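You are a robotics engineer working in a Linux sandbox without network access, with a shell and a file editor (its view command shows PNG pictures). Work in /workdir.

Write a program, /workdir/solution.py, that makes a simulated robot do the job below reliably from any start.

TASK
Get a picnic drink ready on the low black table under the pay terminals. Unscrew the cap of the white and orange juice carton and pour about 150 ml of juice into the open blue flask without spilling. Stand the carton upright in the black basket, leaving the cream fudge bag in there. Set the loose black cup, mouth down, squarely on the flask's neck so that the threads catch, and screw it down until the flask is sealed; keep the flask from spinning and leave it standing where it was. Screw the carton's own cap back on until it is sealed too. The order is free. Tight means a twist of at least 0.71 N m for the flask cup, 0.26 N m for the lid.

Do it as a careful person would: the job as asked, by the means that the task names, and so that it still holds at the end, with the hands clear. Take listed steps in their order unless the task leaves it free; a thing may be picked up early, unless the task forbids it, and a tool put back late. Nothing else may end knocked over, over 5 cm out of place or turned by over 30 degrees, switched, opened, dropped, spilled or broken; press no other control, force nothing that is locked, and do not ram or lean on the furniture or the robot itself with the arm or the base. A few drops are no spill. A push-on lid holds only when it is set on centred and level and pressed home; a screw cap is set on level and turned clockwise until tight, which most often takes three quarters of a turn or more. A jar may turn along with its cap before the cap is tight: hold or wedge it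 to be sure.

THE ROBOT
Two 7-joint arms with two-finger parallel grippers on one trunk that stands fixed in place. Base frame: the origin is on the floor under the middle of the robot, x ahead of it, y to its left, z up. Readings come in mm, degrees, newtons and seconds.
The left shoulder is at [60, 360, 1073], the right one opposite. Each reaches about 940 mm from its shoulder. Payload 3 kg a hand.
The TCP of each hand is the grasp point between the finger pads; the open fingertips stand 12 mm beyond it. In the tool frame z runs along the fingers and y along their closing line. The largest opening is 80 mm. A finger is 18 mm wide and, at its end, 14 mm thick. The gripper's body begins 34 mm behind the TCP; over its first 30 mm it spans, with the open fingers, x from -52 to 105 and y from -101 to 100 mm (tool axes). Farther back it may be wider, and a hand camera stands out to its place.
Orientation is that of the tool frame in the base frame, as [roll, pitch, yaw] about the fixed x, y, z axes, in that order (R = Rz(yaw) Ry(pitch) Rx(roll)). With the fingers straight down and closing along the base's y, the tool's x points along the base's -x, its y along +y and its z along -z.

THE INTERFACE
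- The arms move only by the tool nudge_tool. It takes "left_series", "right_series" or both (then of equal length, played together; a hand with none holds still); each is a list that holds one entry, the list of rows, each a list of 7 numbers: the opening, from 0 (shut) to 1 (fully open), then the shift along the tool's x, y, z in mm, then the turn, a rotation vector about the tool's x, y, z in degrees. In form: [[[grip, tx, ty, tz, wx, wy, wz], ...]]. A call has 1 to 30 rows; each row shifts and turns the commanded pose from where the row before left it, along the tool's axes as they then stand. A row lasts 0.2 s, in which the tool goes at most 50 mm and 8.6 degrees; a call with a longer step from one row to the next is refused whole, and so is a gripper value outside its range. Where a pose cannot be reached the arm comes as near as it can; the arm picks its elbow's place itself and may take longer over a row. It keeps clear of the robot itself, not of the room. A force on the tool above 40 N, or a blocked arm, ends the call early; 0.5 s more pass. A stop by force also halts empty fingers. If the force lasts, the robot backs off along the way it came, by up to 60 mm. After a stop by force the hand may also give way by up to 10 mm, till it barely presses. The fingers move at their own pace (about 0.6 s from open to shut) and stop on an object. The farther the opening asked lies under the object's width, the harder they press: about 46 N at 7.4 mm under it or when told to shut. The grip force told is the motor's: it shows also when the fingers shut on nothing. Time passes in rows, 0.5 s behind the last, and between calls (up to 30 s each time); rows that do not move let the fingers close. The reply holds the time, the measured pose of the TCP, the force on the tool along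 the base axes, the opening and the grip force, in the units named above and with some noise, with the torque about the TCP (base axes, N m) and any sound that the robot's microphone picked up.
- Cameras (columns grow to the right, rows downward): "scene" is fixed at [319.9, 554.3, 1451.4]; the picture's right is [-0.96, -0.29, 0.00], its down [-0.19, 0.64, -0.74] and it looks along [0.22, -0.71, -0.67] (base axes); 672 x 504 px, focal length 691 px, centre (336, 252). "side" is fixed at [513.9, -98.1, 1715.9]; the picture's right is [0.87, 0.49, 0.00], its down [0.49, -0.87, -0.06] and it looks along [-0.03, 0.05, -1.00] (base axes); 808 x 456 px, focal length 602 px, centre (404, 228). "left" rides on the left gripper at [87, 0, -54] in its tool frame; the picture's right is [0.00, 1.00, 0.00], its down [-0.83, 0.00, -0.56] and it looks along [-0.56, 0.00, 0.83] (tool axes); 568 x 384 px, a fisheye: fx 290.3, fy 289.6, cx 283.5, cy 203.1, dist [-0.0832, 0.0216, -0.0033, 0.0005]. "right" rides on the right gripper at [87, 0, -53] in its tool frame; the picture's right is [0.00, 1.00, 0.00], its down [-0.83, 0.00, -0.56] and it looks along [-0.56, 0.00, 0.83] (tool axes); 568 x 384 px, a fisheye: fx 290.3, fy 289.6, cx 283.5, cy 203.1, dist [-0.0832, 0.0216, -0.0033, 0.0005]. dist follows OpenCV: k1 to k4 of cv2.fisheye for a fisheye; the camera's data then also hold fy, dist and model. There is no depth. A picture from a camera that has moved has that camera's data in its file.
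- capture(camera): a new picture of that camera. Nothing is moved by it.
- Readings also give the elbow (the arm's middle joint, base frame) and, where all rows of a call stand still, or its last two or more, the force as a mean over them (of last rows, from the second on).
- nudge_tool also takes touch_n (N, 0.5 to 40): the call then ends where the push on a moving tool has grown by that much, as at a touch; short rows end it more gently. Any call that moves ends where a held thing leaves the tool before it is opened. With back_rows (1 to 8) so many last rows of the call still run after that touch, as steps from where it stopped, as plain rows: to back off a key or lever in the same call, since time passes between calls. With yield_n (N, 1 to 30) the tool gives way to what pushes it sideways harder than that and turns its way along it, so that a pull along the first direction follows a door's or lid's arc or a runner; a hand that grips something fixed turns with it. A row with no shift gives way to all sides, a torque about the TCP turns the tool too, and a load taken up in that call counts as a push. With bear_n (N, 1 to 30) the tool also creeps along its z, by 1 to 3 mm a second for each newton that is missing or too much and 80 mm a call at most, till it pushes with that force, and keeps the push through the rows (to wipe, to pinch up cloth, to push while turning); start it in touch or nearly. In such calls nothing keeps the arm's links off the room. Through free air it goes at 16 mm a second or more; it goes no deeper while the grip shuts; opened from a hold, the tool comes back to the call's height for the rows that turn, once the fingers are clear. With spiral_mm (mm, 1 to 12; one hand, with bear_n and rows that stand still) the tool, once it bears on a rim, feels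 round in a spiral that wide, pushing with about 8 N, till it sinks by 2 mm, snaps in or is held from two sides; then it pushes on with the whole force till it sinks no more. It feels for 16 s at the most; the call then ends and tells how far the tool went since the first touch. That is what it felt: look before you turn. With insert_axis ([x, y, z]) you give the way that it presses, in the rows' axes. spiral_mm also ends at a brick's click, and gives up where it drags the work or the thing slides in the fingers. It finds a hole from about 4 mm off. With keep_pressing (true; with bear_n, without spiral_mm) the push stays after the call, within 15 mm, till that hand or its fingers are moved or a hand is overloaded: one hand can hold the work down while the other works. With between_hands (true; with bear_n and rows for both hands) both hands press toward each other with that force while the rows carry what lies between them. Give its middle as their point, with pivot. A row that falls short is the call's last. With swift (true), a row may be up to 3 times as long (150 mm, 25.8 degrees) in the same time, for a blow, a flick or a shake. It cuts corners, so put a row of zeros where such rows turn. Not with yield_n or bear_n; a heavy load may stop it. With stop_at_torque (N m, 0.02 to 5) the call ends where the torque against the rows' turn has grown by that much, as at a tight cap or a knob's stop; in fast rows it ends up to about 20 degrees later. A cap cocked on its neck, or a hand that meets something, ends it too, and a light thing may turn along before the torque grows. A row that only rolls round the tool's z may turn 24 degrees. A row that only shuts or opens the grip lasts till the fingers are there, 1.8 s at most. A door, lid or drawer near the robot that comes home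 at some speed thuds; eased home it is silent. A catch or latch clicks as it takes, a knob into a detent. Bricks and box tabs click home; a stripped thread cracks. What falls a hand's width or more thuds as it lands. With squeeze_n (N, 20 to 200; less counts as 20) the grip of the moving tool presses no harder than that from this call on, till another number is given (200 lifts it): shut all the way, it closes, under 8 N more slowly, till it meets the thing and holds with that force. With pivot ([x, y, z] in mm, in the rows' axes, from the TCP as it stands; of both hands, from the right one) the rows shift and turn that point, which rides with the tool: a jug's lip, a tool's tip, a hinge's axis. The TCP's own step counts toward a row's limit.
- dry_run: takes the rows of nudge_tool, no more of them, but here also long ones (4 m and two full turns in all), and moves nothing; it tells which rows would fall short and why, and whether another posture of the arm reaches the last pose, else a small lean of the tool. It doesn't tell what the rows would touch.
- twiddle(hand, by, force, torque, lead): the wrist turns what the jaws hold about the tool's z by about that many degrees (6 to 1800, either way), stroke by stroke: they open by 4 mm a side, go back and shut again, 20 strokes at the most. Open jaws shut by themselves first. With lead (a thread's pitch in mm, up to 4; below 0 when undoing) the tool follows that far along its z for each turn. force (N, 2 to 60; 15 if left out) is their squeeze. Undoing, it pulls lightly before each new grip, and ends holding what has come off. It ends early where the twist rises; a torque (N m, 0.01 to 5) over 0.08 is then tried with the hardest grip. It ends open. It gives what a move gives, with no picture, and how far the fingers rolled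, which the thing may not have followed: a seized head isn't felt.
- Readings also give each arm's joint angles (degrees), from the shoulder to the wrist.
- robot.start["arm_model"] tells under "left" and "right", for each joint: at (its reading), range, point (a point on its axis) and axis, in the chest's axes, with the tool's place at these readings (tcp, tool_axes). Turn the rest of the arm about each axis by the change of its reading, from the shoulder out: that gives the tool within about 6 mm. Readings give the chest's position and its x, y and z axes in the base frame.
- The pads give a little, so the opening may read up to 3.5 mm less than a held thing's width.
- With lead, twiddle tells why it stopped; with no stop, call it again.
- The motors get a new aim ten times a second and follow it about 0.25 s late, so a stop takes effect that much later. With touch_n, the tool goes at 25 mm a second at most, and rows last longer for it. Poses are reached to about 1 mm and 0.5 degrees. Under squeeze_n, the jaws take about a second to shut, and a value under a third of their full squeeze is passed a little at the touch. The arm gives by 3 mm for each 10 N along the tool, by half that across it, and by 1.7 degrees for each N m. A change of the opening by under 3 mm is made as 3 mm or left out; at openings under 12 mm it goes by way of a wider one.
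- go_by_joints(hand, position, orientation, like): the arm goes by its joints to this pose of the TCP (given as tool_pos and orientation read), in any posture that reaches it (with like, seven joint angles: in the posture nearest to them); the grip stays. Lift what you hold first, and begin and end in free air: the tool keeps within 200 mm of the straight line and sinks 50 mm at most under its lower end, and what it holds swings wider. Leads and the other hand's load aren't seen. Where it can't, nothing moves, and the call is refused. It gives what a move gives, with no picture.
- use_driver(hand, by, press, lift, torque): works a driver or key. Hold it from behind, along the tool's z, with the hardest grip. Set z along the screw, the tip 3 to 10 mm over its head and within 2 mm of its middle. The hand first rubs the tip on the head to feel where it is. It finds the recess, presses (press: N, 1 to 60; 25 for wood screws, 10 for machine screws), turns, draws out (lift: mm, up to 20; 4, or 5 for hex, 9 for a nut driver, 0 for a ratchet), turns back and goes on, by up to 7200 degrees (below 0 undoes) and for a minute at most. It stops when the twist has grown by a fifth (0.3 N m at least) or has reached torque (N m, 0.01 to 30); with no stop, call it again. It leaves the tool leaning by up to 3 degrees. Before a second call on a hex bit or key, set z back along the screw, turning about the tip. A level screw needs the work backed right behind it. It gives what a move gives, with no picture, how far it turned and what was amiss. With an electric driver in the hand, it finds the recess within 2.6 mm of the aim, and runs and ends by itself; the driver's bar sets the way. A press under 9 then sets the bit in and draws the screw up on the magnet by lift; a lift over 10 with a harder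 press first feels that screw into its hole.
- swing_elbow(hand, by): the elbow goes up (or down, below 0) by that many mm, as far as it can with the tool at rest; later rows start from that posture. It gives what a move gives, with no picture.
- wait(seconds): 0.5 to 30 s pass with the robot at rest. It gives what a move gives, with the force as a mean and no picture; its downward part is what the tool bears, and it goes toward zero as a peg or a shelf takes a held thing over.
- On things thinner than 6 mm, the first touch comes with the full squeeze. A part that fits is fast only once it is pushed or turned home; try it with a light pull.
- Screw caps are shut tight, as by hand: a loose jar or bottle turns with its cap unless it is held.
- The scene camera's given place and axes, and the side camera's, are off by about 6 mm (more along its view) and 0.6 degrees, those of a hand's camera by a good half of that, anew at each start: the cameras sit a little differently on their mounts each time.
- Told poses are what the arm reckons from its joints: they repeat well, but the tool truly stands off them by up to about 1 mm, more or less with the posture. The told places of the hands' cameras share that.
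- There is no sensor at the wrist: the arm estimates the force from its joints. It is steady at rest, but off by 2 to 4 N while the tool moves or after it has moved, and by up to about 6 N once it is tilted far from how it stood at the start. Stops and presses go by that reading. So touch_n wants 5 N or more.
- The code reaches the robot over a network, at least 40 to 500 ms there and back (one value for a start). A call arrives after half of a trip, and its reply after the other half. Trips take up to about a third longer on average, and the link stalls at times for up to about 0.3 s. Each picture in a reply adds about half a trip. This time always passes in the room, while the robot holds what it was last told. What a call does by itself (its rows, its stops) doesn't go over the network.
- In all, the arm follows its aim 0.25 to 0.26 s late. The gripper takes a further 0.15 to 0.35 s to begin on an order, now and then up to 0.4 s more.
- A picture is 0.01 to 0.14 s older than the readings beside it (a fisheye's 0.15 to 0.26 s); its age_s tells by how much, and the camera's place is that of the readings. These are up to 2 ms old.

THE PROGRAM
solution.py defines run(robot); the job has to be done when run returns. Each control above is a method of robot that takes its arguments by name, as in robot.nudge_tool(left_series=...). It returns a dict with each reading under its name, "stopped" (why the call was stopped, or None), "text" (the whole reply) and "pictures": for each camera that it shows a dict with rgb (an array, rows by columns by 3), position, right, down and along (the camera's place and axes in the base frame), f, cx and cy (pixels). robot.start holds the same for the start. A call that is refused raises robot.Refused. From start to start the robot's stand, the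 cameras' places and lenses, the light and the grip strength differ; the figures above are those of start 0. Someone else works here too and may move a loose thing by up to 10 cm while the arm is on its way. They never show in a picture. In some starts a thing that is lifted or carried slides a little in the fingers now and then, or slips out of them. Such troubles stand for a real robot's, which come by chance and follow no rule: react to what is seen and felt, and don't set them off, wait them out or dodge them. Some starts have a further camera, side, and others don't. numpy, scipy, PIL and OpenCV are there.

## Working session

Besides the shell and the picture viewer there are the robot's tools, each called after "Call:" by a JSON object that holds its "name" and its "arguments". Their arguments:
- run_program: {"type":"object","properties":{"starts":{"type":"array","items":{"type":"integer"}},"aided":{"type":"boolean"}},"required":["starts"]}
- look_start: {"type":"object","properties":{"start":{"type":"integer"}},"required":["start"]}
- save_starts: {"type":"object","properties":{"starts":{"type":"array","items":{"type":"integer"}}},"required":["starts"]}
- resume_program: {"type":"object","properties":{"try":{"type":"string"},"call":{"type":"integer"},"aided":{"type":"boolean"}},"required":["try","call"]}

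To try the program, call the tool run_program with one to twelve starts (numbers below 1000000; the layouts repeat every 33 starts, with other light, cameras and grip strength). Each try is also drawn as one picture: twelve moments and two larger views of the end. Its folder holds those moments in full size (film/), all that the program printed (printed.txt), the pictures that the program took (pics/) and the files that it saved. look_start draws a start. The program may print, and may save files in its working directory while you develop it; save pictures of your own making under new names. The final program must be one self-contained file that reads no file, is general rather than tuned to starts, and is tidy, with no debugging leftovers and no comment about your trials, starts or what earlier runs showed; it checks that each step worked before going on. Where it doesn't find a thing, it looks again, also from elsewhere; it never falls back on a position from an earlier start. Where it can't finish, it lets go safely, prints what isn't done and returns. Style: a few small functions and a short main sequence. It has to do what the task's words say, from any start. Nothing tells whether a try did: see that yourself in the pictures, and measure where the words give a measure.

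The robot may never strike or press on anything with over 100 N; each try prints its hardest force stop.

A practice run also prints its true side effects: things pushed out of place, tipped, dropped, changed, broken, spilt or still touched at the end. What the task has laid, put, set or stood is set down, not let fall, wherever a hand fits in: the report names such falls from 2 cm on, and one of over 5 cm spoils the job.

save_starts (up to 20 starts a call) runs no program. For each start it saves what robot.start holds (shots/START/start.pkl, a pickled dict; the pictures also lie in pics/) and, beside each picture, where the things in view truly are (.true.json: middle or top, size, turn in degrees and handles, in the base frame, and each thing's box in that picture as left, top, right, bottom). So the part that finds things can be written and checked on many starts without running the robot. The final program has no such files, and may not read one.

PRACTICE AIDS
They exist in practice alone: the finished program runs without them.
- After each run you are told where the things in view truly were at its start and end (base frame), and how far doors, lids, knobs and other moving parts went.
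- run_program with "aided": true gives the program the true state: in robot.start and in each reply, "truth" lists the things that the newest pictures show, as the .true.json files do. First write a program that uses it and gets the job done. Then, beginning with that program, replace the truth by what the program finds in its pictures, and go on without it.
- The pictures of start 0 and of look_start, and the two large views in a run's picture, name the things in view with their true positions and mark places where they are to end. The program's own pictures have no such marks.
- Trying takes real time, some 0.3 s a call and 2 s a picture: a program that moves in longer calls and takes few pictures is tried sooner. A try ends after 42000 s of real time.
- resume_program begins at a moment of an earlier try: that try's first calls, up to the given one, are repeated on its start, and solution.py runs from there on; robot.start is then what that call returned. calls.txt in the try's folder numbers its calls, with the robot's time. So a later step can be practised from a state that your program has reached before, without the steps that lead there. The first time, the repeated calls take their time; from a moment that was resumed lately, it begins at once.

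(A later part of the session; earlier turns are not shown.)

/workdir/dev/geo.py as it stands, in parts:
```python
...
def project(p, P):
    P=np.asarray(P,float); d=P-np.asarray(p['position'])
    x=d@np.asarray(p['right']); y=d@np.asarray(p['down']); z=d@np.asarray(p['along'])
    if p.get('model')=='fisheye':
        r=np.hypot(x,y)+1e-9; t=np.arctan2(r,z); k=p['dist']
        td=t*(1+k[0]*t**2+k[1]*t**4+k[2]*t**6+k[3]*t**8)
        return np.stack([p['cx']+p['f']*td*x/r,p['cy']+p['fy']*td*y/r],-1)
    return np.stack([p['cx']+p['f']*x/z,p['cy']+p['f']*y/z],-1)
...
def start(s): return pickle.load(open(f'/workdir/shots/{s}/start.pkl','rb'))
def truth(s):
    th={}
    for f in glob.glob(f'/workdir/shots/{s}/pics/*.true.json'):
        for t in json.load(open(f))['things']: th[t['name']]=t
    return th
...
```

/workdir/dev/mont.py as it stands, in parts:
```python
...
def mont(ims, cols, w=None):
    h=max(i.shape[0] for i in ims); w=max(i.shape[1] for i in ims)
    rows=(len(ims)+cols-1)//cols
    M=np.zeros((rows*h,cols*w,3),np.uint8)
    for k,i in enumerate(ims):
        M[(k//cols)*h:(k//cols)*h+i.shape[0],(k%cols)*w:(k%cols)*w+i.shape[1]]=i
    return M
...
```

View /workdir/dev/m1.png

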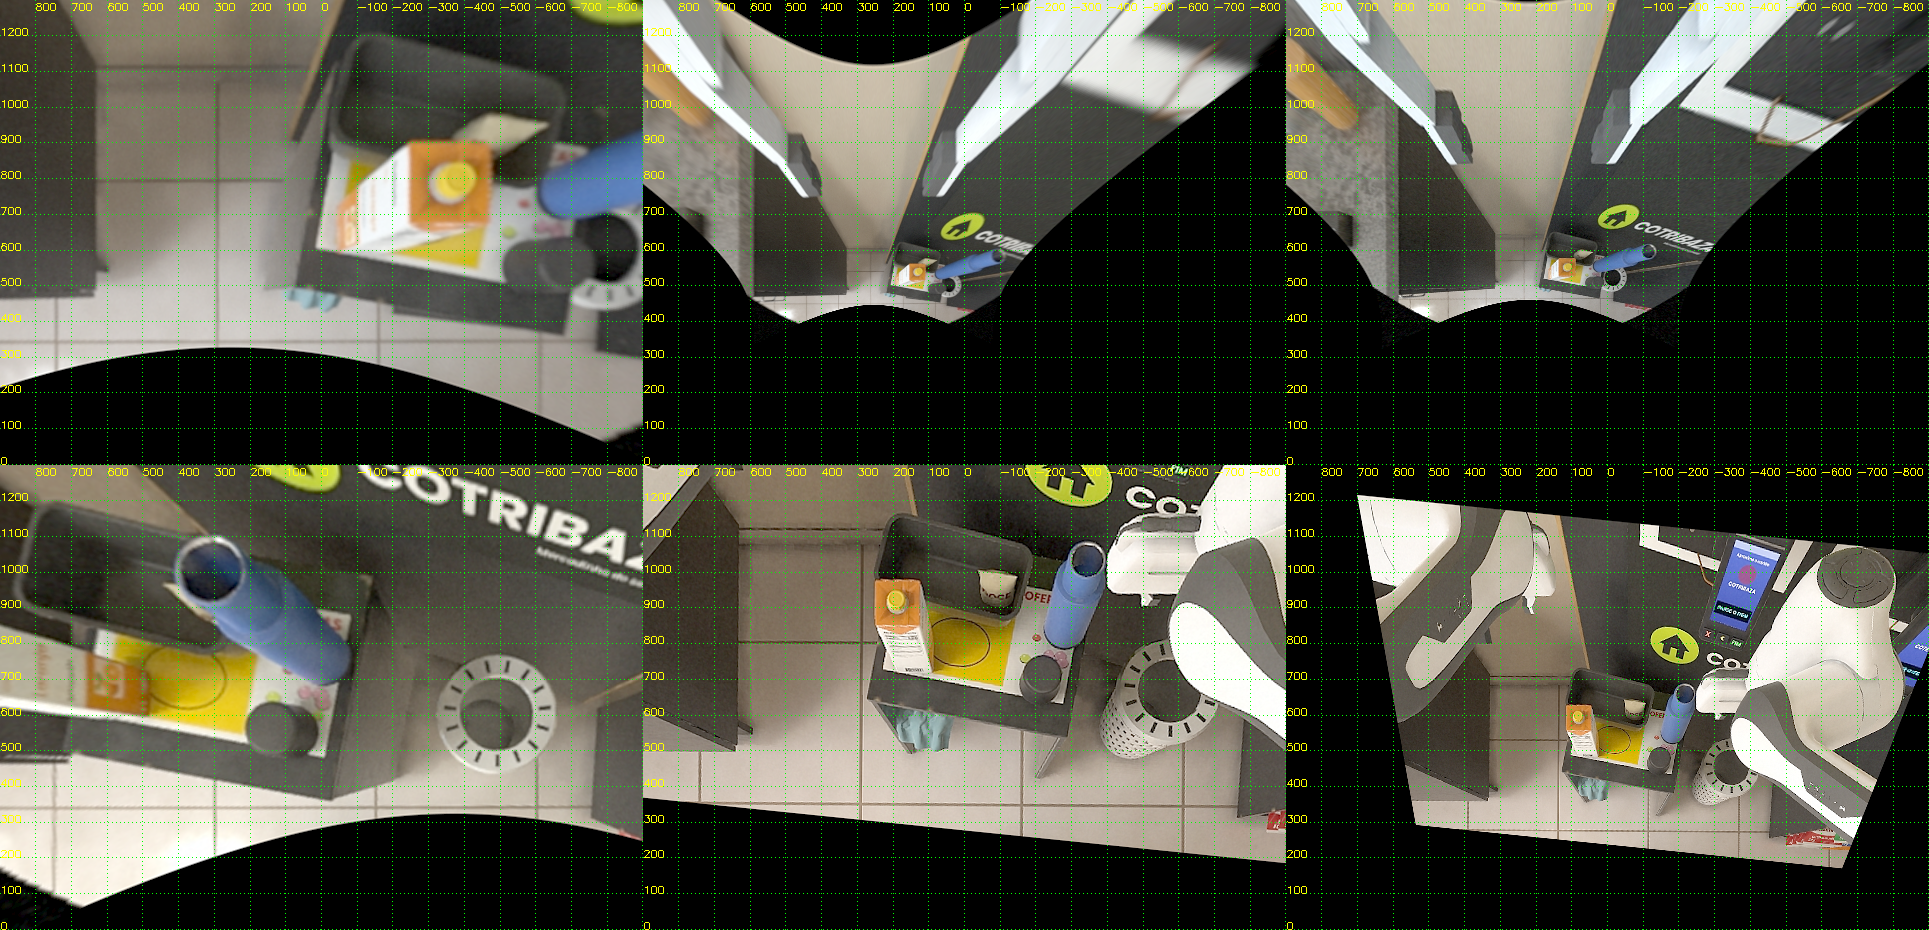

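```bash
cd /workdir; cat > dev/kin.py <<'E'
import numpy as np
from scipy.spatial.transform import Rotation as Rot
from scipy.optimize import least_squares
LO=np.array([-164,-99,-164,6,-164,-33,-209.]); HI=np.array([164,99,164,174,164,179,119.])
DH=[(0,0,0),(0,0,-90),(0,316,90),(82.5,0,90),(-82.5,384,-90),(0,0,90),(88,0,90)]
def toq(h,v):
    s=-1 if h=='left' else 1
    return np.radians([s*v[0],v[1],s*v[2],-v[3],s*v[4],180-v[5],s*v[6]])
def frames(h,v):
    q=toq(h,v); T=np.eye(4); T[:3,3]=[60,360 if h=='left' else -360,1073]; out=[]
    for (a,d,al),t in zip(DH,q):
        ca,sa=np.cos(np.radians(al)),np.sin(np.radians(al)); c,s=np.cos(t),np.sin(t)
        T=T@np.array([[c,-s,0,a],[s*ca,c*ca,-sa,-sa*d],[s*sa,c*sa,ca,ca*d],[0,0,0,1]]); out.append(T)
    out.append(T@np.array([[-1,0,0,0],[0,-1,0,0],[0,0,1,207.],[0,0,0,1]]))
    return out
def fk(h,v): return frames(h,v)[-1]
SG={'left':np.array([-1,1,-1,-1,-1,-1,-1.]),'right':np.array([1,1,1,-1,1,-1,1.])}
def jac(h,v):
    F=frames(h,v); p=F[-1][:3,3]
    J=np.array([np.r_[np.cross(f[:3,2],p-f[:3,3]),f[:3,2]*200] for f in F[:7]]).T*SG[h]*np.pi/180
    return J,F[-1]
def err(T,p,R): return np.r_[p-T[:3,3],Rot.from_matrix(R@T[:3,:3].T).as_rotvec()*200]
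def ik(h,p,R,v0,mid=0.0,n=80):
    v=np.array(v0,float)
    for i in range(n):
        J,T=jac(h,v); e=err(T,p,R)
        if np.linalg.norm(e)<0.05 and (mid==0 or i>30): break
        e=e*min(1,80/np.linalg.norm(e))
        Ji=J.T@np.linalg.inv(J@J.T+1e-3*np.eye(6))
        g=mid*(np.exp(-(v-LO)/15)-np.exp(-(HI-v)/15))*30
        dv=Ji@e+(np.eye(7)-Ji@J)@g
        v=np.clip(v+dv*min(1,20/(np.abs(dv).max()+1e-9)),LO,HI)
    return v,np.linalg.norm(err(fk(h,v),p,R))
def margin(v): return min((v-LO).min(),(HI-v).min())
def pose(az,dip,roll=0):
    """tool z at azimuth az, dipping by dip; roll 0: camera on the upper side"""
    a,d=np.radians([az,dip]); z=np.array([np.cos(a)*np.cos(d),np.sin(a)*np.cos(d),-np.sin(d)])
    x=np.array([np.cos(a)*np.sin(d),np.sin(a)*np.sin(d),np.cos(d)])
    return np.c_[x,np.cross(z,x),z]@Rot.from_rotvec([0,0,np.radians(roll)]).as_matrix()
def seg(T,a,b,r,n=5):
    return [np.r_[(T@np.r_[np.array(a)+(np.array(b)-np.array(a))*t,1])[:3],r] for t in np.linspace(0,1,n)]
def spheres(h,v):
    F=frames(h,v); S={}
    S['upper']=seg(F[2],(0,0,-300),(0,0,-60),65)+seg(F[3],(0,0,-60),(0,0,60),65,3)
    S['fore']=seg(F[4],(0,0,-330),(0,0,-210),62,3)+seg(F[4],(0,75,-200),(0,85,0),42,5)
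    S['wrist']=seg(F[5],(0,0,-60),(0,0,10),52,3)+seg(F[6],(0,0,-40),(0,0,70),48,4)
    T=F[7]; hd=[]
    for z in(-56,-78): hd+=seg(T,(0,-78,z),(0,78,z),25,7)
    hd+=seg(T,(87,0,-54),(30,0,-95),20,3)
    S['hand']=hd
    S['fing']=seg(T,(0,50,3),(0,55,-25),10,3)+seg(T,(0,-50,3),(0,-55,-25),10,3)
    return {k:np.array(s) for k,s in S.items()}
N18=np.array([0.951,-0.309,0]); U18=np.array([-0.309,-0.951,0])
def boxd(P,lo,hi):
    d=np.maximum(np.maximum(np.array(lo)-P,P-np.array(hi)),0); return np.linalg.norm(d,axis=1)
def room(P,off):
    P=P-np.array([0,off,0]); W=np.c_[P@N18,P@U18,P[:,2]]; D={}
    D['wall']=boxd(W,(826,-350,0),(900,900,2000))
    for nm,du in(('termL',0),('termR',330)):
        c,s=np.cos(np.radians(15)),np.sin(np.radians(15))
        Q=np.c_[(W[:,0]-654)*c-(W[:,2]-985)*s,W[:,1]-du,(W[:,0]-654)*s+(W[:,2]-985)*c]
        D[nm]=np.minimum(boxd(Q,(0,-24,-3),(55,74,215)),boxd(W-[0,du,0],(715,-24,940),(830,74,1280)))
    D['cab']=boxd(P,(450,585,0),(1100,2000,900)); D['shelf']=boxd(P,(230,-1500,0),(800,-750,1800))
    a=np.radians(-10); Tb=np.c_[(P[:,0]-613)*np.cos(a)+(P[:,1]+49)*np.sin(a),-(P[:,0]-613)*np.sin(a)+(P[:,1]+49)*np.cos(a),P[:,2]]
    D['table']=boxd(Tb,(-160,-189,0),(160,189,556))
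    D['robot']=boxd(P+[0,off,0],(-300,-600,690),(200,600,740))
    return D
def clear(h,v,off,skip=()):
    S=np.vstack([s for k,s in spheres(h,v).items() if k not in skip]); D=room(S[:,:3],off)
    m={k:(d-S[:,3]).min() for k,d in D.items()}; k=min(m,key=m.get); return round(m[k]),k
def between(vl,vr):
    A=np.vstack(list(spheres('left',vl).values())); B=np.vstack(list(spheres('right',vr).values()))
    return round((np.linalg.norm(A[:,None,:3]-B[None,:,:3],axis=2)-A[:,3,None]-B[None,:,3]).min())
def sols(h,p,R,n=14,seed=0):
    rng=np.random.default_rng(seed); out=[]
    for i in range(n):
        v0=rng.uniform([-40,-20,-70,70,-160,0,-200],[70,70,70,150,160,150,110])
        v,e=ik(h,p,R,v0,0.3,60)
        v,e=ik(h,p,R,v,0,20)
        if e<0.5 and not any(np.abs(v-o).max()<25 for o in out): out.append(v)
    return sorted(out,key=lambda v:-margin(v))
if __name__=='__main__':
    np.set_printoptions(precision=3,suppress=True)
    print(fk('left',[18.13,-7.76,4.95,122.46,0.72,65.27,22.7])); print(fk('right',[15.58,-20.59,7.33,145.13,3.14,55.43,20.7]))
E
python3 dev/kin.py
```

```text
[[  -1.       0.001    0.     528.953]
 [   0.001    1.       0.     158.141]
 [  -0.       0.      -1.    1104.515]
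 [   0.       0.       0.       1.   ]]
[[  -1.       0.001   -0.001  443.74 ]
 [   0.001    1.      -0.    -195.93 ]
 [   0.001   -0.      -1.    1039.873]
 [   0.       0.       0.       1.   ]]
```

```bash
cd /workdir; cat > dev/k1.py <<'E'
import sys; sys.path.insert(0,'dev')
from kin import *
np.set_printoptions(precision=0,suppress=True,linewidth=150)
def show(name,h,p,R):
    for off in (0,100):
        S=sols(h,np.array(p)+[0,off,0],R)
        print(name,h,'off',off,' | '.join(f'{v} m{margin(v):.0f} {clear(h,v,off)}' for v in S[:2]))
for az in (0,-45,-90): show(f'carton az{az}','left',(570,80,690),pose(az,0))
for az in (0,90): show(f'carton az{az}','right',(570,80,690),pose(az,0))
for az in (20,50,80): show(f'flaskneck az{az}','right',(619,-195,785),pose(az,0))
for az in (20,50,80): show(f'flaskbody az{az}','right',(619,-195,650),pose(az,0))
for az in (-30,-60,-90): show(f'flaskbody az{az}','left',(619,-195,700),pose(az,0))
show('cap','right',(570,80,790),pose(45,90)); show('cap','left',(570,80,790),pose(-30,90))
E
python3 dev/k1.py
```

```text
carton az0 left off 0 [  72.   67.  -25.  115. -120.   70.   11.] m32 (75, 'robot') | [  31.   61.   10.  119. -145.   94.   -7.] m19 (75, 'robot')
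carton az0 left off 100 [  73.   70.  -30.  124. -125.   71.   24.] m29 (75, 'robot') | [  33.   58.   -1.  127. -147.   94.    4.] m17 (75, 'robot')
carton az-45 left off 0 [  8.  60.   9. 121. 148.  87.  -7.] m16 (87, 'table') | [  83.   84.  -41.  122. -156.   91.   46.] m8 (48, 'robot')
carton az-45 left off 100 [-20.  63.  19. 123. 126.  79. -14.] m36 (87, 'table') | [  9.  59.  -3. 126. 142.  95.  -1.] m22 (87, 'table')
carton az-90 left off 0 [ 26.  68. -18. 101. 112. 101.  17.] m31 (101, 'table') | [-29.  78.  39. 102.  64.  56.  18.] m21 (101, 'table')
carton az-90 left off 100 [ 18.  69. -22. 102. 104. 108.  15.] m30 (101, 'table') | [-39.  77.  36. 104.  54.  62.  22.] m22 (101, 'table')
carton az0 right off 0 [  70.   70.  -17.   94. -112.   69.   -9.] m29 (75, 'robot') | [  37.   70.   18.   97. -139.   90.  -22.] m25 (75, 'robot')
carton az0 right off 100 [  68.   78.  -12.   73. -107.   68.  -23.] m21 (75, 'robot') | [  45.   79.   18.   75. -134.   85.  -31.] m20 (75, 'robot')
carton az90 right off 0 [ 34.  70. -10.  91. 122.  87.  21.] m29 (53, 'termL') | [-8. 82. 40. 89. 79. 52. 15.] m17 (3, 'termL')
carton az90 right off 100 [ 39.  76.  -5.  77. 126.  77.  25.] m23 (59, 'termL') | [ 7. 86. 39. 75. 87. 50. 18.] m13 (11, 'termL')
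flaskneck az20 right off 0 [-36.  57.  39. 132. 152.  76. -29.] m12 (39, 'termR') | [  77.   67.  -46.  133. -154.   78.   41.] m10 (100, 'termL')
flaskneck az20 right off 100 [  73.   57.  -37.  126. -153.   72.   25.] m11 (100, 'termL') | [-35.  71.  49. 126. 156.  74. -44.] m8 (23, 'termR')
flaskneck az50 right off 0 [ -6.  45.   7. 126. 129.  81.   4.] m35 (42, 'termR') | [ 20.  46. -17. 128. 140.  93.  13.] m24 (77, 'termR')
flaskneck az50 right off 100 [-11.  50.  24. 122. 134.  70.  -5.] m30 (-5, 'termR') | [ 22.  46.  -6. 125. 148.  84.   9.] m16 (58, 'termR')
flaskneck az80 right off 0 [ -3.  51.  -1. 111.  97.  89.  18.] m48 (54, 'wall') | [ 23.  56. -28. 112. 113. 107.  22.] m43 (43, 'termL')
flaskneck az80 right off 100 [  4.  52.   3. 110. 105.  82.  18.] m47 (37, 'termR') | [ 29.  55. -22. 111. 120.  98.  23.] m44 (63, 'wall')
flaskbody az20 right off 0 [-20.  73.  24. 116. 150.  85. -24.] m14 (41, 'termR') | [  60.   78.  -30.  117. -151.   86.   32.] m13 (49, 'table')
flaskbody az20 right off 100 [  60.   74.  -24.  110. -150.   80.   21.] m14 (49, 'table') | [-18.  82.  34. 110. 153.  82. -34.] m11 (2, 'termR')
flaskbody az50 right off 0 [  9.  68.  -6. 111. 136.  93.   5.] m28 (69, 'table') | [  68.   99.  -44.  113. -160.  105.   52.] m0 (69, 'table')
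flaskbody az50 right off 100 [ 12.  68.   2. 107. 142.  85.   1.] m22 (50, 'termR') | [  75.   95.  -43.  109. -159.   94.   49.] m4 (69, 'table')
flaskbody az80 right off 0 [ 13.  76. -18.  93. 112. 102.  17.] m23 (50, 'termL') | [-36.  83.  34.  94.  62.  61.  19.] m16 (0, 'termR')
flaskbody az80 right off 100 [ 20.  75. -14.  93. 119.  96.  18.] m24 (53, 'wall') | [-25.  84.  36.  92.  73.  57.  15.] m15 (-19, 'termR')
flaskbody az-30 left off 0 [  62.   76.  -17.   76. -148.   57.   -1.] m16 (96, 'table') | [  7.  95.  52.  77. 160.  63. -46.] m4 (96, 'table')
flaskbody az-30 left off 100 [  68.   71.  -26.   95. -150.   65.   14.] m14 (96, 'table') | [ -5.  86.  45.  96. 157.  69. -41.] m7 (96, 'table')
flaskbody az-60 left off 0 [ 28.  76.  16.  76. 147.  57.   1.] m17 (96, 'table') | [  82.   94.  -51.   77. -161.   64.   45.] m3 (70, 'robot')
flaskbody az-60 left off 100 [ 25.  67.   8.  94. 146.  70.   5.] m18 (96, 'table') | [  85.   93.  -51.   96. -162.   78.   51.] m2 (61, 'robot')
flaskbody az-90 left off 0 [ 38.  82.  -6.  61. 124.  73.  33.] m17 (95, 'wall') | [13. 90. 37. 60. 83. 52. 29.] m9 (95, 'wall')
flaskbody az-90 left off 100 [ 33.  74. -10.  79. 122.  84.  28.] m25 (95, 'wall') | [-3. 84. 39. 78. 77. 53. 23.] m15 (95, 'wall')
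cap right off 0 [  13.   50.   31.   95.  -34.   45. -164.] m45 (149, 'termL') | [  39.   44.    2.   97.   -2.   39. -183.] m26 (174, 'termL')
cap right off 100 [  24.   62.   33.   73.  -36.   56. -162.] m37 (143, 'termL') | [  41.   56.    8.   74.   -9.   50. -174.] m35 (161, 'termL')
cap left off 0 [   3.   36.   24.  118.  -27.   32. -163.] m46 (204, 'wall') | [ -36.   74.   71.  113.  -81.   67. -138.] m25 (153, 'cab')
cap left off 100 [ -34.   44.   51.  124.  -57.   40. -153.] m50 (204, 'wall') | [  -3.   30.   20.  127.  -23.   26. -175.] m34 (204, 'wall')
```

```bash
cd /workdir; cat > dev/lib.py <<'E'
import json
import numpy as np
import cv2
from scipy.spatial.transform import Rotation as Rot
np.set_printoptions(precision=2, suppress=True, linewidth=160)
UP = np.array([0., 0., 1.])

def rot(axis, deg):
    return Rot.from_rotvec(np.radians(deg) * np.asarray(axis, float)).as_matrix()

def pose(az, dip, roll=0):
    a, d = np.radians([az, dip])
    z = np.array([np.cos(a) * np.cos(d), np.sin(a) * np.cos(d), -np.sin(d)])
    x = np.array([np.cos(a) * np.sin(d), np.sin(a) * np.sin(d), np.cos(d)])
    return np.c_[x, np.cross(z, x), z] @ rot(UP, roll)

class Bot:
    def __init__(s, robot):
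        s.robot = robot; s.r = robot.start
        s.grip = {h: (1.0 if s.r[h + '_grip_width'] > 78 else 0.0) for h in ('left', 'right')}
        s.truth = {}
        s.note(s.r)
    def note(s, r):
        if 'left_tool_pos' in r: s.r = r
        for t in r.get('truth', []) or []:
            s.truth[t['name']] = t
        return r
    def p(s, h): return np.array(s.r[h + '_tool_pos'], float)
    def R(s, h): return Rot.from_euler('xyz', s.r[h + '_orientation'], degrees=True).as_matrix()
    def f(s, h): return np.array(s.r[h + '_contact_force'], float)
    def m(s, h): return np.array(s.r[h + '_moment'], float)
    def q(s, h): return np.array(s.r[h + '_joint angles'], float)
    def w(s, h): return s.r[h + '_grip_width']
    def show(s, h, tag=''):
        print(f"{s.r['time_s']:.1f} {tag} {h} p{s.p(h)} o{s.r[h+'_orientation']} q{s.q(h).round(0)} f{s.f(h)} m{s.m(h)} w{s.w(h)} gf{s.r[h+'_grip_force']} stop={s.r['stopped']}")
    def rows(s, h, path):
        p, R = s.p(h), s.R(h); out = []
        for p2, R2 in path:
            out.append([s.grip[h], *(R.T @ (p2 - p)), *np.degrees(Rot.from_matrix(R.T @ R2).as_rotvec())])
            p, R = p2, R2
        return [[float(v) for v in r] for r in out]
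    def play(s, h, rows, **kw):
        for i in range(0, len(rows), 30):
            r = s.note(s.robot.nudge_tool(**{h + '_series': [rows[i:i + 30]]}, **kw))
            if r['stopped']: break
        return r
    def line(s, h, p2=None, R2=None, mm=35, deg=7):
        p, R = s.p(h), s.R(h)
        p2 = p if p2 is None else np.asarray(p2, float); R2 = R if R2 is None else R2
        w = Rot.from_matrix(R2 @ R.T).as_rotvec()
        n = max(1, int(np.ceil(max(np.linalg.norm(p2 - p) / mm, np.degrees(np.linalg.norm(w)) / deg))))
        return [(p + (p2 - p) * k / n, Rot.from_rotvec(w * k / n).as_matrix() @ R) for k in range(1, n + 1)]
    def move(s, h, p2=None, R2=None, mm=35, deg=7, **kw):
        return s.play(h, s.rows(h, s.line(h, p2, R2, mm, deg)), **kw)
    def jaw(s, h, mm, **kw):
        s.grip[h] = float(np.clip(mm / 80, 0, 1))
        return s.play(h, [[s.grip[h], 0, 0, 0, 0, 0, 0]], **kw)
    def joints(s, h, p, R, like):
        return s.note(s.robot.go_by_joints(hand=h, position=[float(v) for v in p], orientation=[float(v) for v in Rot.from_matrix(R).as_euler('xyz', degrees=True)], like=[float(v) for v in like]))
    def wait(s, t): return s.note(s.robot.wait(seconds=t))
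    def pic(s, cam):
        r = s.note(s.robot.capture(camera=cam)); return r['pictures'][cam]
E
cat > dev/mk.sh <<'E'
#!/bin/bash
cd /workdir; cat dev/lib.py "$1" > solution.py
E
chmod +x dev/mk.sh
cat > dev/e1.py <<'E'

def run(robot):
    b = Bot(robot)
    print(json.dumps(robot.start.get('truth')))
    C = np.array(b.truth['juice carton']['centre']); F = np.array(b.truth['vacuum flask']['centre']); o = np.array([0, C[1] - 80, 0])
    r = b.move('right', [400, -250, 950], pose(0, 90)); print(r['text']); print(list(r.keys()), list(r['pictures'].keys()))
    r = b.move('left', [420, 250, 950], pose(0, 90)); b.show('left')
    for i in range(4):
        r = b.wait(1); b.show('right', 'w1')
    print(r['text'])
    for i in range(3):
        r = b.wait(5); b.show('right', 'w5')
    for i in range(4):
        b.move('right', b.p('right') - 20 * UP); b.wait(2); b.show('right', 'down')
        b.move('right', b.p('right') + 20 * UP); b.wait(2); b.show('right', 'up')
    r = robot.capture(camera='right'); print(r['text']); print(list(r.keys()))
    r = b.joints('left', [420, 200, 880], pose(0, 0), [55, 40, -15, 135, -130, 80, 10]); print(r['text'])
    b.move('left', [440, C[1], 690], pose(0, 0)); b.show('left')
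    b.pic('left'); b.pic('scene')
    r = b.joints('right', [480, -330, 880], pose(50, 0), [5, 35, 0, 135, 130, 85, 10]); b.show('right')
    b.move('right', F * [1, 1, 0] + [0, 0, 785] - 110 * pose(70, 0)[:, 2], pose(70, 0)); b.show('right')
    b.pic('right'); b.pic('scene')
    b.move('right', F * [1, 1, 0] + [0, 0, 700] - 110 * pose(70, 0)[:, 2], pose(70, 0)); b.show('right')
    b.pic('right')
    print(robot.dry_run(left_series=[[[1, 0, 0, 100, 0, 0, 0], [1, 0, 0, 0, 0, 0, 170]]]))
E
dev/mk.sh dev/e1.py
```

```text
(no output)
```

Call:
{"name": "run_program", "arguments": {"starts": [0], "aided": true}}

```text
start 0: the program ran to its end; ended at 85 s after 37 calls; force stops 0; side effects: pressed on till2 with the arm or base; picture: runs/003_start0/film.png
truly, at the start (base frame, mm): juice carton middle [570.0, 80.0, 672.0], turned 180.0 degrees; vacuum flask middle [619.0, -195.0, 682.0], turned 180.0 degrees; black plastic basket top [693.0, 6.0, 558.0], turned -101.0 degrees; left terminal finish key middle [616.0, -261.0, 1010.0], slid to -0.0 (shut 0.0, open 3.0); left terminal remove key middle [625.0, -233.0, 1010.0], slid to -0.0 (shut 0.0, open 3.0); left terminal cancel key middle [634.0, -206.0, 1010.0], slid to -0.0 (shut 0.0, open 3.0); lid middle [570.0, 80.0, 787.0], turned 180.0 degrees; right terminal cancel key middle [531.0, -519.0, 1010.0], slid to -0.0 (shut 0.0, open 3.0); right terminal remove key middle [521.0, -547.0, 1010.0], slid to -0.0 (shut 0.0, open 3.0)
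truly, at the end (base frame, mm): juice carton middle [570.0, 80.0, 672.0], turned 180.0 degrees; vacuum flask middle [619.0, -195.0, 682.0], turned 180.0 degrees; black plastic basket top [693.0, 6.0, 558.0], turned -101.0 degrees; lid middle [570.0, 80.0, 787.0], turned 180.0 degrees; flask cup middle [517.0, -150.0, 589.0], turned 180.0 degrees; left terminal finish key middle [616.0, -261.0, 1010.0], slid to -0.0 (shut 0.0, open 3.0); left terminal remove key middle [625.0, -233.0, 1010.0], slid to -0.0 (shut 0.0, open 3.0); left terminal cancel key middle [634.0, -206.0, 1010.0], slid to -0.0 (shut 0.0, open 3.0); fudge bag middle [681.0, -71.0, 604.0], turned -99.0 degrees; laminated offer sheet middle [612.0, -45.0, 555.0], turned -101.0 degrees; black plastic basket middle [693.0, 6.0, 598.0], turned -105.0 degrees; bin ring lid middle [567.0, -455.0, 340.0], turned 180.0 degrees; crumpled carrier bag middle [545.0, -96.0, 353.0], its own corners [[473.0, -191.0, 323.0], [571.0, -212.0, 350.0], [638.0, -9.0, 353.0], [521.0, 23.0, 323.0]], 62% lying open
truly, parts that move: left terminal finish key slides from 0 (shut) to 3 (open) mm: -0 at the start, -0 to -0 on the way, -0 at the end; left terminal remove key slides from 0 (shut) to 3 (open) mm: -0 at the start, -0 to -0 on the way, -0 at the end; left terminal cancel key slides from 0 (shut) to 3 (open) mm: -0 at the start, -0 to -0 on the way, -0 at the end; right terminal cancel key slides from 0 (shut) to 3 (open) mm: -0 at the start, -0 to -0 on the way, -0 at the end; right terminal remove key slides from 0 (shut) to 3 (open) mm: -0 at the start, -0 to -0 on the way, -0 at the end
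ght p[ 542.3 -294.   749.2] o[-81.1, -88.1, -32.8] q[ -5.  51. -11. 125. 102.  98.   8.] f[-4.3  2.6 -3.2] m[ 0.63 -0.54 -0.81] w80.0 gf0.1 stop=stopped in row 4 (right hand): the arm was blocked; the commanded pose is now the measured one
{'stopped': None, 'text': 'every row is in reach', 'every row is in reach': '', 'truth': [{'name': 'juice carton', 'centre': [570.0, 80.0, 672.0], 'size': [69.0, 69.0, 233.0], 'yaw': 180.0, 'tilt': 0, 'foot_top_z': [556.0, 789.0]}, {'name': 'vacuum flask', 'centre': [619.0, -195.0, 682.0], 'size': [76.0, 76.0, 253.0], 'yaw': 180.0, 'tilt': 0, 'foot_top_z': [556.0, 809.0]}, {'name': 'black plastic basket', 'top': [693.0, 6.0, 558.0], 'size': [200.0, 90.0], 'yaw': -101.0}, {'name': 'lid', 'centre': [570.0, 80.0, 787.0], 'size': [27.0, 27.0, 11.0], 'yaw': 180.0, 'tilt': 0, 'foot_top_z': [781.0, 792.0]}, {'name': 'flask cup', 'centre': [517.0, -150.0, 589.0], 'size': [74.0, 72.0, 66.0], 'yaw': 180.0, 'tilt': 0, 'foot_top_z': [556.0, 622.0]}, {'name': 'left terminal finish key', 'centre': [616.0, -261.0, 1010.0], 'handles': [[613.0, -260.0, 1011.0]], 'moves': 'slides', 'axis': [0.92, -0.3, -0.26], 'now': -0.0, 'shut_open': [0.0, 3.0]}, {'name': 'left terminal remove key', 'centre': [625.0, -233.0, 1010.0], 'handles': [[622.0, -233.0, 1011.0]], 'moves': 'slides', 'axis': [0.92, -0.3, -0.26], 'now': -0.0, 'shut_open': [0.0, 3.0]}, {'name': 'left terminal cancel key', 'centre': [634.0, -206.0, 1010.0], 'handles': [[631.0, -205.0, 1011.0]], 'moves': 'slides', 'axis': [0.92, -0.3, -0.26], 'now': -0.0, 'shut_open': [0.0, 3.0]}, {'name': 'fudge bag', 'centre': [681.0, -71.0, 604.0], 'size': [68.0, 48.0, 88.0], 'yaw': -99.0, 'tilt': 0, 'foot_top_z': [560.0, 648.0]}, {'name': 'laminated offer sheet', 'centre': [612.0, -45.0, 555.0], 'size': [340.0,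 200.0, 1.0], 'yaw': -101.0, 'tilt': 0, 'foot_top_z': [555.0, 556.0]}, {'name': 'black plastic basket', 'centre': [693.0, 6.0, 598.0], 'size': [250.0, 125.0, 85.0], 'yaw': -105.0, 'tilt': 0, 'foot_top_z': [556.0, 641.0]}, {'name': 'bin ring lid', 'centre': [567.0, -455.0, 340.0], 'size': [230.0, 233.0, 24.0], 'yaw': 180.0, 'tilt': 0, 'foot_top_z': [328.0, 352.0]}, {'name': 'crumpled carrier bag', 'centre': [545.0, -96.0, 353.0], 'corners': [[580.0, -215.0, 363.0], [638.0, -9.0, 353.0], [515.0, 23.0, 339.0], [473.0, -191.0, 323.0]], 'top_z': 371.0, 'own_corners': [[473.0, -191.0, 323.0], [571.0, -212.0, 350.0], [638.0, -9.0, 353.0], [521.0, 23.0, 323.0]], 'lies_open': 0.62}], 'pictures': {}}
```

```bash
cd /workdir; ls runs/003_start0 runs/003_start0/*/ | head -70; cut -c1-260 runs/003_start0/printed.txt | sed -n 2,200p; cut -c1-150 runs/003_start0/calls.txt | tail -12
```

```text
runs/003_start0:
calls.txt
film
film.png
pics
printed.txt
solution.py

runs/003_start0/film/:
00_0s.png
01_5s.png
02_17s.png
03_24s.png
04_30s.png
05_43s.png
06_51s.png
07_66s.png
08_71s.png
09_74s.png
10_81s.png
11_85s.png

runs/003_start0/pics/:
000_left.json
000_left.png
000_right.json
000_right.png
000_scene.json
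000_scene.png
000_side.json
000_side.png
036_right.json
036_right.png
040_left.json
040_left.png
041_scene.json
041_scene.png
045_right.json
045_right.png
046_scene.json
046_scene.png
048_right.json
048_right.png
time_s: 5.4
left_tool_pos: [529.2, 157.9, 1104.8]
left_orientation: [180.0, 0.0, 179.9]
left_contact_force: [1.1, 0.0, -1.4]
left_moment: [0.06, 0.1, -0.1]
left_grip_width: 80.0
left_grip_force: 0.1
left_joint angles: [18.1, -7.8, 5.0, 122.4, 0.7, 65.3, 22.7]
left_elbow: [95.0, 340.9, 1397.2]
right_tool_pos: [406.8, -245.6, 961.2]
right_orientation: [-179.8, -0.2, 24.6]
right_contact_force: [-0.3, -0.2, 0.6]
right_moment: [0.06, -0.23, -0.15]
right_grip_width: 80.0
right_grip_force: 0.1
right_joint angles: [-64.4, -98.8, 72.8, 152.1, 79.1, 105.8, 118.8]
right_elbow: [-6.0, -41.0, 1048.8]
right hand out of reach, approached as far as the arm can: row 23 (row 23: joint 2, 7 at its end (1 is at the shoulder); short by 3.0 mm and 4.0 degrees)
right joints allow a turn about the tool's z of: [0.0, -360.0]
chest position: [0.3, -0.1, 1073.0]
chest axes: [[1.0, 0.0, -0.0001], [0.0, 1.0, 0.0001], [0.0001, -0.0001, 1.0]]
['stopped', 'text', 'time_s', 'left_tool_pos', 'left_orientation', 'left_contact_force', 'left_moment', 'left_grip_width', 'left_grip_force', 'left_joint angles', 'left_elbow', 'right_tool_pos', 'right_orientation', 'right_contact_force', 'right_moment', 'righ
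11.4  left p[419.6 249.8 948.5] o[179.8, -0.1, -0.1] q[  34.  -19.  -18.  159.   -9.   40. -157.] f[ 0.4 -0.2 -0.2] m[ 0.04 -0.14  0.19] w80.0 gf0.0 stop=None
13.2 w1 right p[ 406.3 -245.2  961.7] o[-179.8, -0.2, 24.7] q[-64. -99.  73. 152.  79. 106. 119.] f[-0.4 -0.1  0.9] m[-0.08 -0.28 -0.15] w80.0 gf0.0 stop=None
14.9 w1 right p[ 406.4 -245.2  961.7] o[-179.8, -0.2, 24.7] q[-64. -99.  73. 152.  79. 106. 119.] f[-0.1  0.   0.9] m[-0.11 -0.21 -0.15] w80.0 gf0.1 stop=None
16.7 w1 right p[ 406.3 -245.2  961.7] o[-179.8, -0.2, 24.7] q[-64. -99.  73. 152.  79. 106. 119.] f[-0.2 -0.1  0.9] m[-0.08 -0.22 -0.16] w80.0 gf0.1 stop=None
18.4 w1 right p[ 406.4 -245.2  961.7] o[-179.8, -0.2, 24.7] q[-64. -99.  73. 152.  79. 106. 119.] f[-0.2 -0.1  1. ] m[-0.08 -0.24 -0.16] w80.0 gf0.0 stop=None
time_s: 18.4
left_tool_pos: [419.7, 249.9, 948.5]
left_orientation: [179.8, -0.1, 0.2]
left_contact_force: [0.5, -0.3, -0.2]
left_mean force: [0.45, -0.23, -0.14]
left_moment: [0.05, -0.14, 0.19]
left_grip_width: 80.0
left_grip_force: 0.0
left_joint angles: [33.8, -19.0, -18.0, 158.5, -8.8, 39.8, -156.4]
left_elbow: [50.1, 396.9, 1397.0]
right_tool_pos: [406.4, -245.2, 961.7]
right_orientation: [-179.8, -0.2, 24.7]
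right_contact_force: [-0.2, -0.1, 1.0]
right_mean force: [-0.21, -0.03, 0.99]
right_moment: [-0.08, -0.24, -0.16]
right_grip_width: 80.0
right_grip_force: 0.0
right_joint angles: [-64.3, -98.7, 72.8, 152.0, 79.0, 105.8, 118.8]
right_elbow: [-6.0, -41.0, 1048.8]
chest position: [0.1, 0.0, 1073.0]
chest axes: [[1.0, 0.0, 0.0], [0.0, 1.0, 0.0], [0.0, 0.0, 1.0]]
24.2 w5 right p[ 406.4 -245.2  961.7] o[-179.8, -0.2, 24.7] q[-64. -99.  73. 152.  79. 106. 119.] f[-0.2 -0.1  1. ] m[-0.09 -0.24 -0.15] w80.0 gf0.0 stop=None
30.0 w5 right p[ 406.4 -245.2  961.7] o[-179.8, -0.2, 24.7] q[-64. -99.  73. 152.  79. 106. 119.] f[-0.2  0.   1. ] m[-0.1  -0.24 -0.16] w80.0 gf0.0 stop=None
35.8 w5 right p[ 406.4 -245.2  961.7] o[-179.8, -0.2, 24.7] q[-64. -99.  73. 152.  79. 106. 119.] f[-0.2  0.   0.9] m[-0.09 -0.24 -0.14] w80.0 gf0.0 stop=None
39.7 down right p[ 406.6 -246.1  941.7] o[-179.7, -0.1, 25.2] q[-63. -99.  76. 153.  82. 104. 119.] f[ 0.8 -0.1 -0.5] m[ 0.2 -0.1 -0.1] w80.0 gf0.0 stop=None
43.4 up right p[ 406.2 -244.8  961.3] o[-179.8, -0.1, 24.7] q[-64. -99.  73. 152.  79. 106. 119.] f[-0.9 -1.4 -0.2] m[ 0.25 -0.14 -0.1 ] w80.0 gf0.0 stop=None
47.3 down right p[ 406.7 -246.5  941.8] o[-179.7, -0.1, 25.2] q[-63. -99.  76. 153.  82. 104. 119.] f[-1.6 -0.5  0.5] m[ 0.18 -0.33 -0.12] w80.0 gf0.1 stop=None
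51.0 up right p[ 405.8 -245.   961.8] o[-179.8, -0.1, 24.6] q[-64. -99.  73. 152.  79. 106. 119.] f[-0.4  0.2 -0.8] m[ 0.12 -0.25 -0.24] w80.0 gf0.1 stop=None
54.9 down right p[ 406.8 -246.2  941.5] o[-179.7, 0.0, 25.1] q[-63. -99.  76. 153.  82. 104. 119.] f[-1.1  0.9  0.4] m[-0.09 -0.28 -0.04] w80.0 gf0.1 stop=None
58.7 up right p[ 406.2 -245.5  961.1] o[-179.8, 0.0, 24.6] q[-64. -99.  73. 152.  79. 106. 119.] f[-1.3  0.6  0.6] m[-0.03 -0.13 -0.17] w80.0 gf0.1 stop=None
62.5 down right p[ 406.6 -246.3  941.3] o[-179.8, 0.0, 25.1] q[-63. -99.  76. 153.  82. 104. 119.] f[-0.8 -0.1  0.7] m[ 0.04 -0.21 -0.04] w80.0 gf0.0 stop=None
66.2 up right p[ 406.  -245.1  961.2] o[-179.8, 0.0, 24.6] q[-64. -99.  73. 152.  79. 106. 119.] f[-0.8  0.3  0.3] m[ 0.04  0.   -0.09] w80.0 gf0.1 stop=None
taken
['stopped', 'text', 'taken', 'truth', 'pictures']
time_s: 71.5
left_tool_pos: [419.4, 199.4, 880.0]
left_orientation: [-140.3, -90.0, -39.7]
left_contact_force: [3.3, 3.4, -2.1]
left_moment: [0.07, -0.14, -0.32]
left_grip_width: 80.0
left_grip_force: 0.1
left_joint angles: [76.1, 17.5, -25.4, 167.0, -128.6, 85.9, 6.8]
left_elbow: [134.0, 206.9, 1351.9]
right_tool_pos: [406.0, -245.1, 961.1]
right_orientation: [-179.8, 0.0, 24.6]
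right_contact_force: [-0.3, -0.1, 1.1]
right_moment: [0.15, -0.26, -0.12]
right_grip_width: 80.0
right_grip_force: 0.1
right_joint angles: [-64.3, -98.8, 72.9, 152.0, 78.9, 105.9, 118.9]
right_elbow: [-6.1, -41.1, 1048.9]
chest position: [0.1, -0.1, 1073.0]
chest axes: [[1.0, 0.0, 0.0], [0.0, 1.0, 0.0001], [0.0, -0.0001, 1.0]]
73.0  left p[430.  137.  780.1] o[-28.3, -90.0, -151.3] q[  74.   42.  -15.  148. -118.   86.   13.] f[ 4.2  1.8 -0.3] m[-0.1   0.01 -0.22] w80.0 gf0.0 stop=None
78.1  right p[ 480.4 -330.   879.9] o[166.1, -90.0, 63.9] q[ -5.  21. -17. 154. 109.  94.   7.] f[-4.2  1.8 -2. ] m[ 0.41 -0.43 -0.62] w80.0 gf0.1 stop=None
80.5  right p[ 526.3 -307.9  817.3] o[-59.9, -89.6, -58.3] q[ -5.  38. -14. 137. 104.  97.   8.] f[-4.5  1.9 -3.5] m[ 0.63 -0.59 -0.59] w80.0 gf0.0 stop=stopped in row 5 (right hand): the arm was blocked; the commanded pose is now the measured one
83.2  right p[ 542.3 -294.   749.2] o[-81.1, -88.1, -32.8] q[ -5.  51. -11. 125. 102.  98.   8.] f[-4.3  2.6 -3.2] m[ 0.63 -0.54 -0.81] w80.0 gf0.1 stop=stopped in row 4 (right hand): the arm was blocked; the commanded pose is now the measured one
{'stopped': None, 'text': 'every row is in reach', 'every row is in reach': '', 'truth': [{'name': 'juice carton', 'centre': [570.0, 80.0, 672.0], 'size': [69.0, 69.0, 233.0], 'yaw': 180.0, 'tilt': 0, 'foot_top_z': [556.0, 789.0]}, {'name': 'vacuum flask', 'ce
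26 66.5 s capture
27 71.5 s go_by_joints
28 73.0 s nudge_tool
29 73.3 s capture
30 73.6 s capture
31 78.1 s go_by_joints
32 80.5 s nudge_tool
33 80.9 s capture
34 81.3 s capture
35 83.2 s nudge_tool
36 84.8 s capture
37 85.3 s dry_run
```

View /workdir/runs/003_start0/film.png

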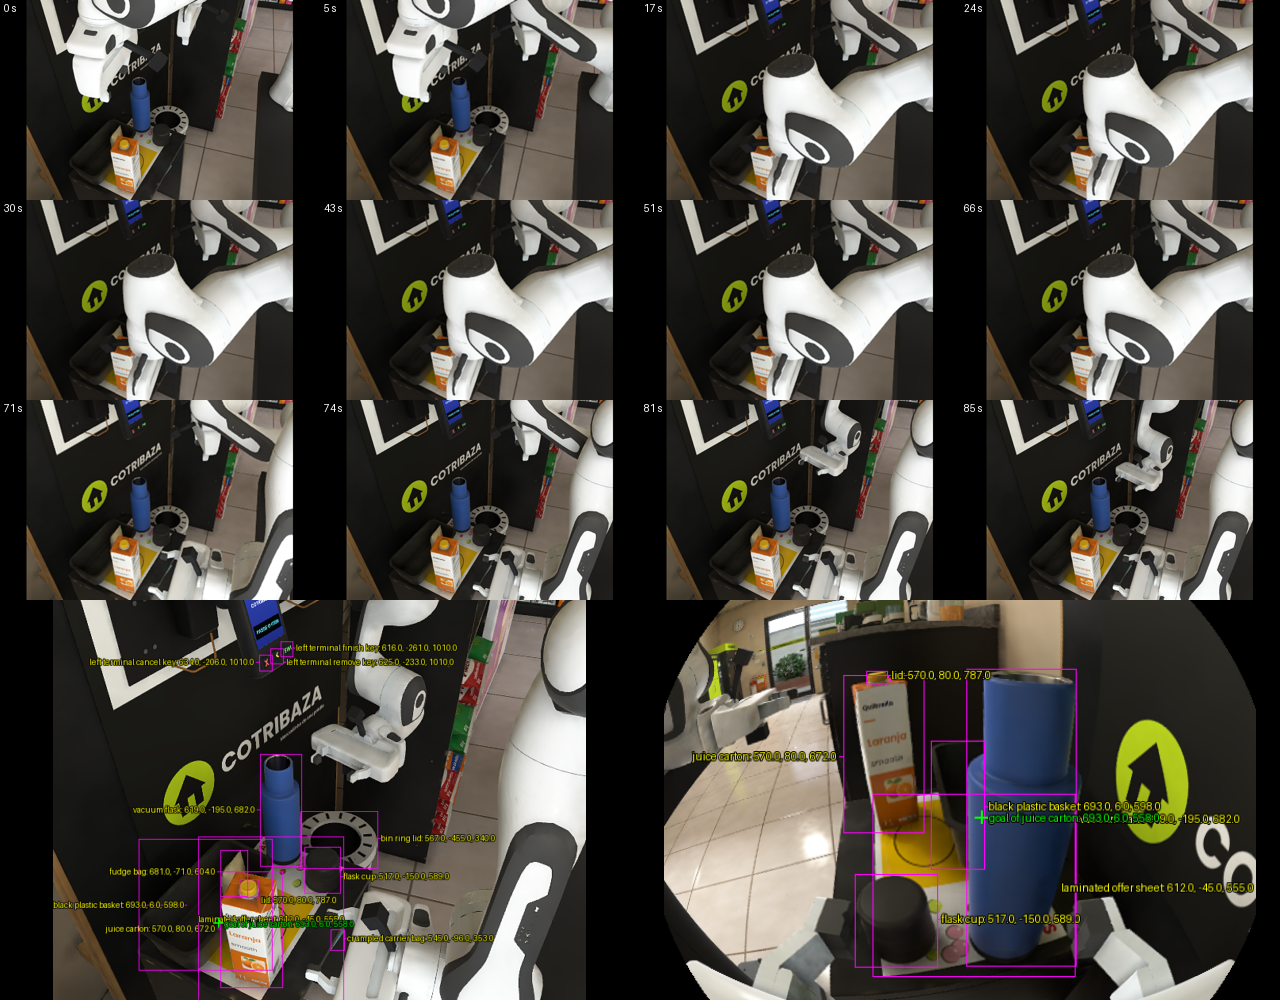

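```bash
cd /workdir; cat > dev/draw.py <<'E'
import sys; sys.path.insert(0,'/workdir/dev')
from kin import *; from geo import *; from mont import mont
def overlay(p,arms,scale=2):
    im=cv2.resize(p['rgb'][:,:,::-1],None,fx=scale,fy=scale)
    for h,v in arms:
        for k,S in spheres(h,v).items():
            for s in S:
                z=(s[:3]-p['position'])@p['along']
                if z<80: continue
                uv=project(p,s[:3])*scale
                cv2.circle(im,(int(uv[0]),int(uv[1])),int(s[3]*p['f']/z*scale),(0,0,255),1)
    return im
E
cat > dev/t4.py <<'E'
import sys; sys.path.insert(0,'dev')
from draw import *
for v in ([-5,38,-14,137,104,97,8],[-5,51,-11,125,102,98,8]):
    print(clear('right',v,0)); S=spheres('right',v)
    for k,s in S.items(): print(k,(room(s[:,:3],0)['termR']-s[:,3]).round())
print(clear('left',[74,42,-15,148,-118,86,13],0))
ims=[]
for s,c in [(21,'scene'),(6,'side'),(8,'scene'),(1,'side')]:
    d=start(s); ims.append(overlay(d['pictures'][c],[(h,d[h+'_joint angles']) for h in('left','right')],1.2))
cv2.imwrite('dev/m1.png',mont(ims,2))
E
python3 dev/t4.py
```

```text
(-5, 'termR')
upper [421. 398. 376. 353. 329. 239. 227. 224.]
fore [139. 117.  96.  44.  24.   4.  -5.  30.]
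wrist [ 34.  60.  89. 147. 144. 140. 140.]
hand [229. 213. 199. 187. 170. 155. 142. 221. 205. 190. 178. 161. 145. 132.
 135. 140. 152.]
fing [206. 195. 185. 257. 250. 244.]
(-27, 'termR')
upper [418. 384. 350. 316. 282. 200. 182. 176.]
fore [ 91.  69.  47.  -6. -27.  -4.  33.  66.]
wrist [ 72.  98. 117. 183. 181. 180. 185.]
hand [276. 264. 249. 236. 226. 217. 211. 267. 255. 240. 226. 215. 206. 200.
 186. 191. 202.]
fing [268. 258. 249. 308. 302. 296.]
(-6, 'robot')
```

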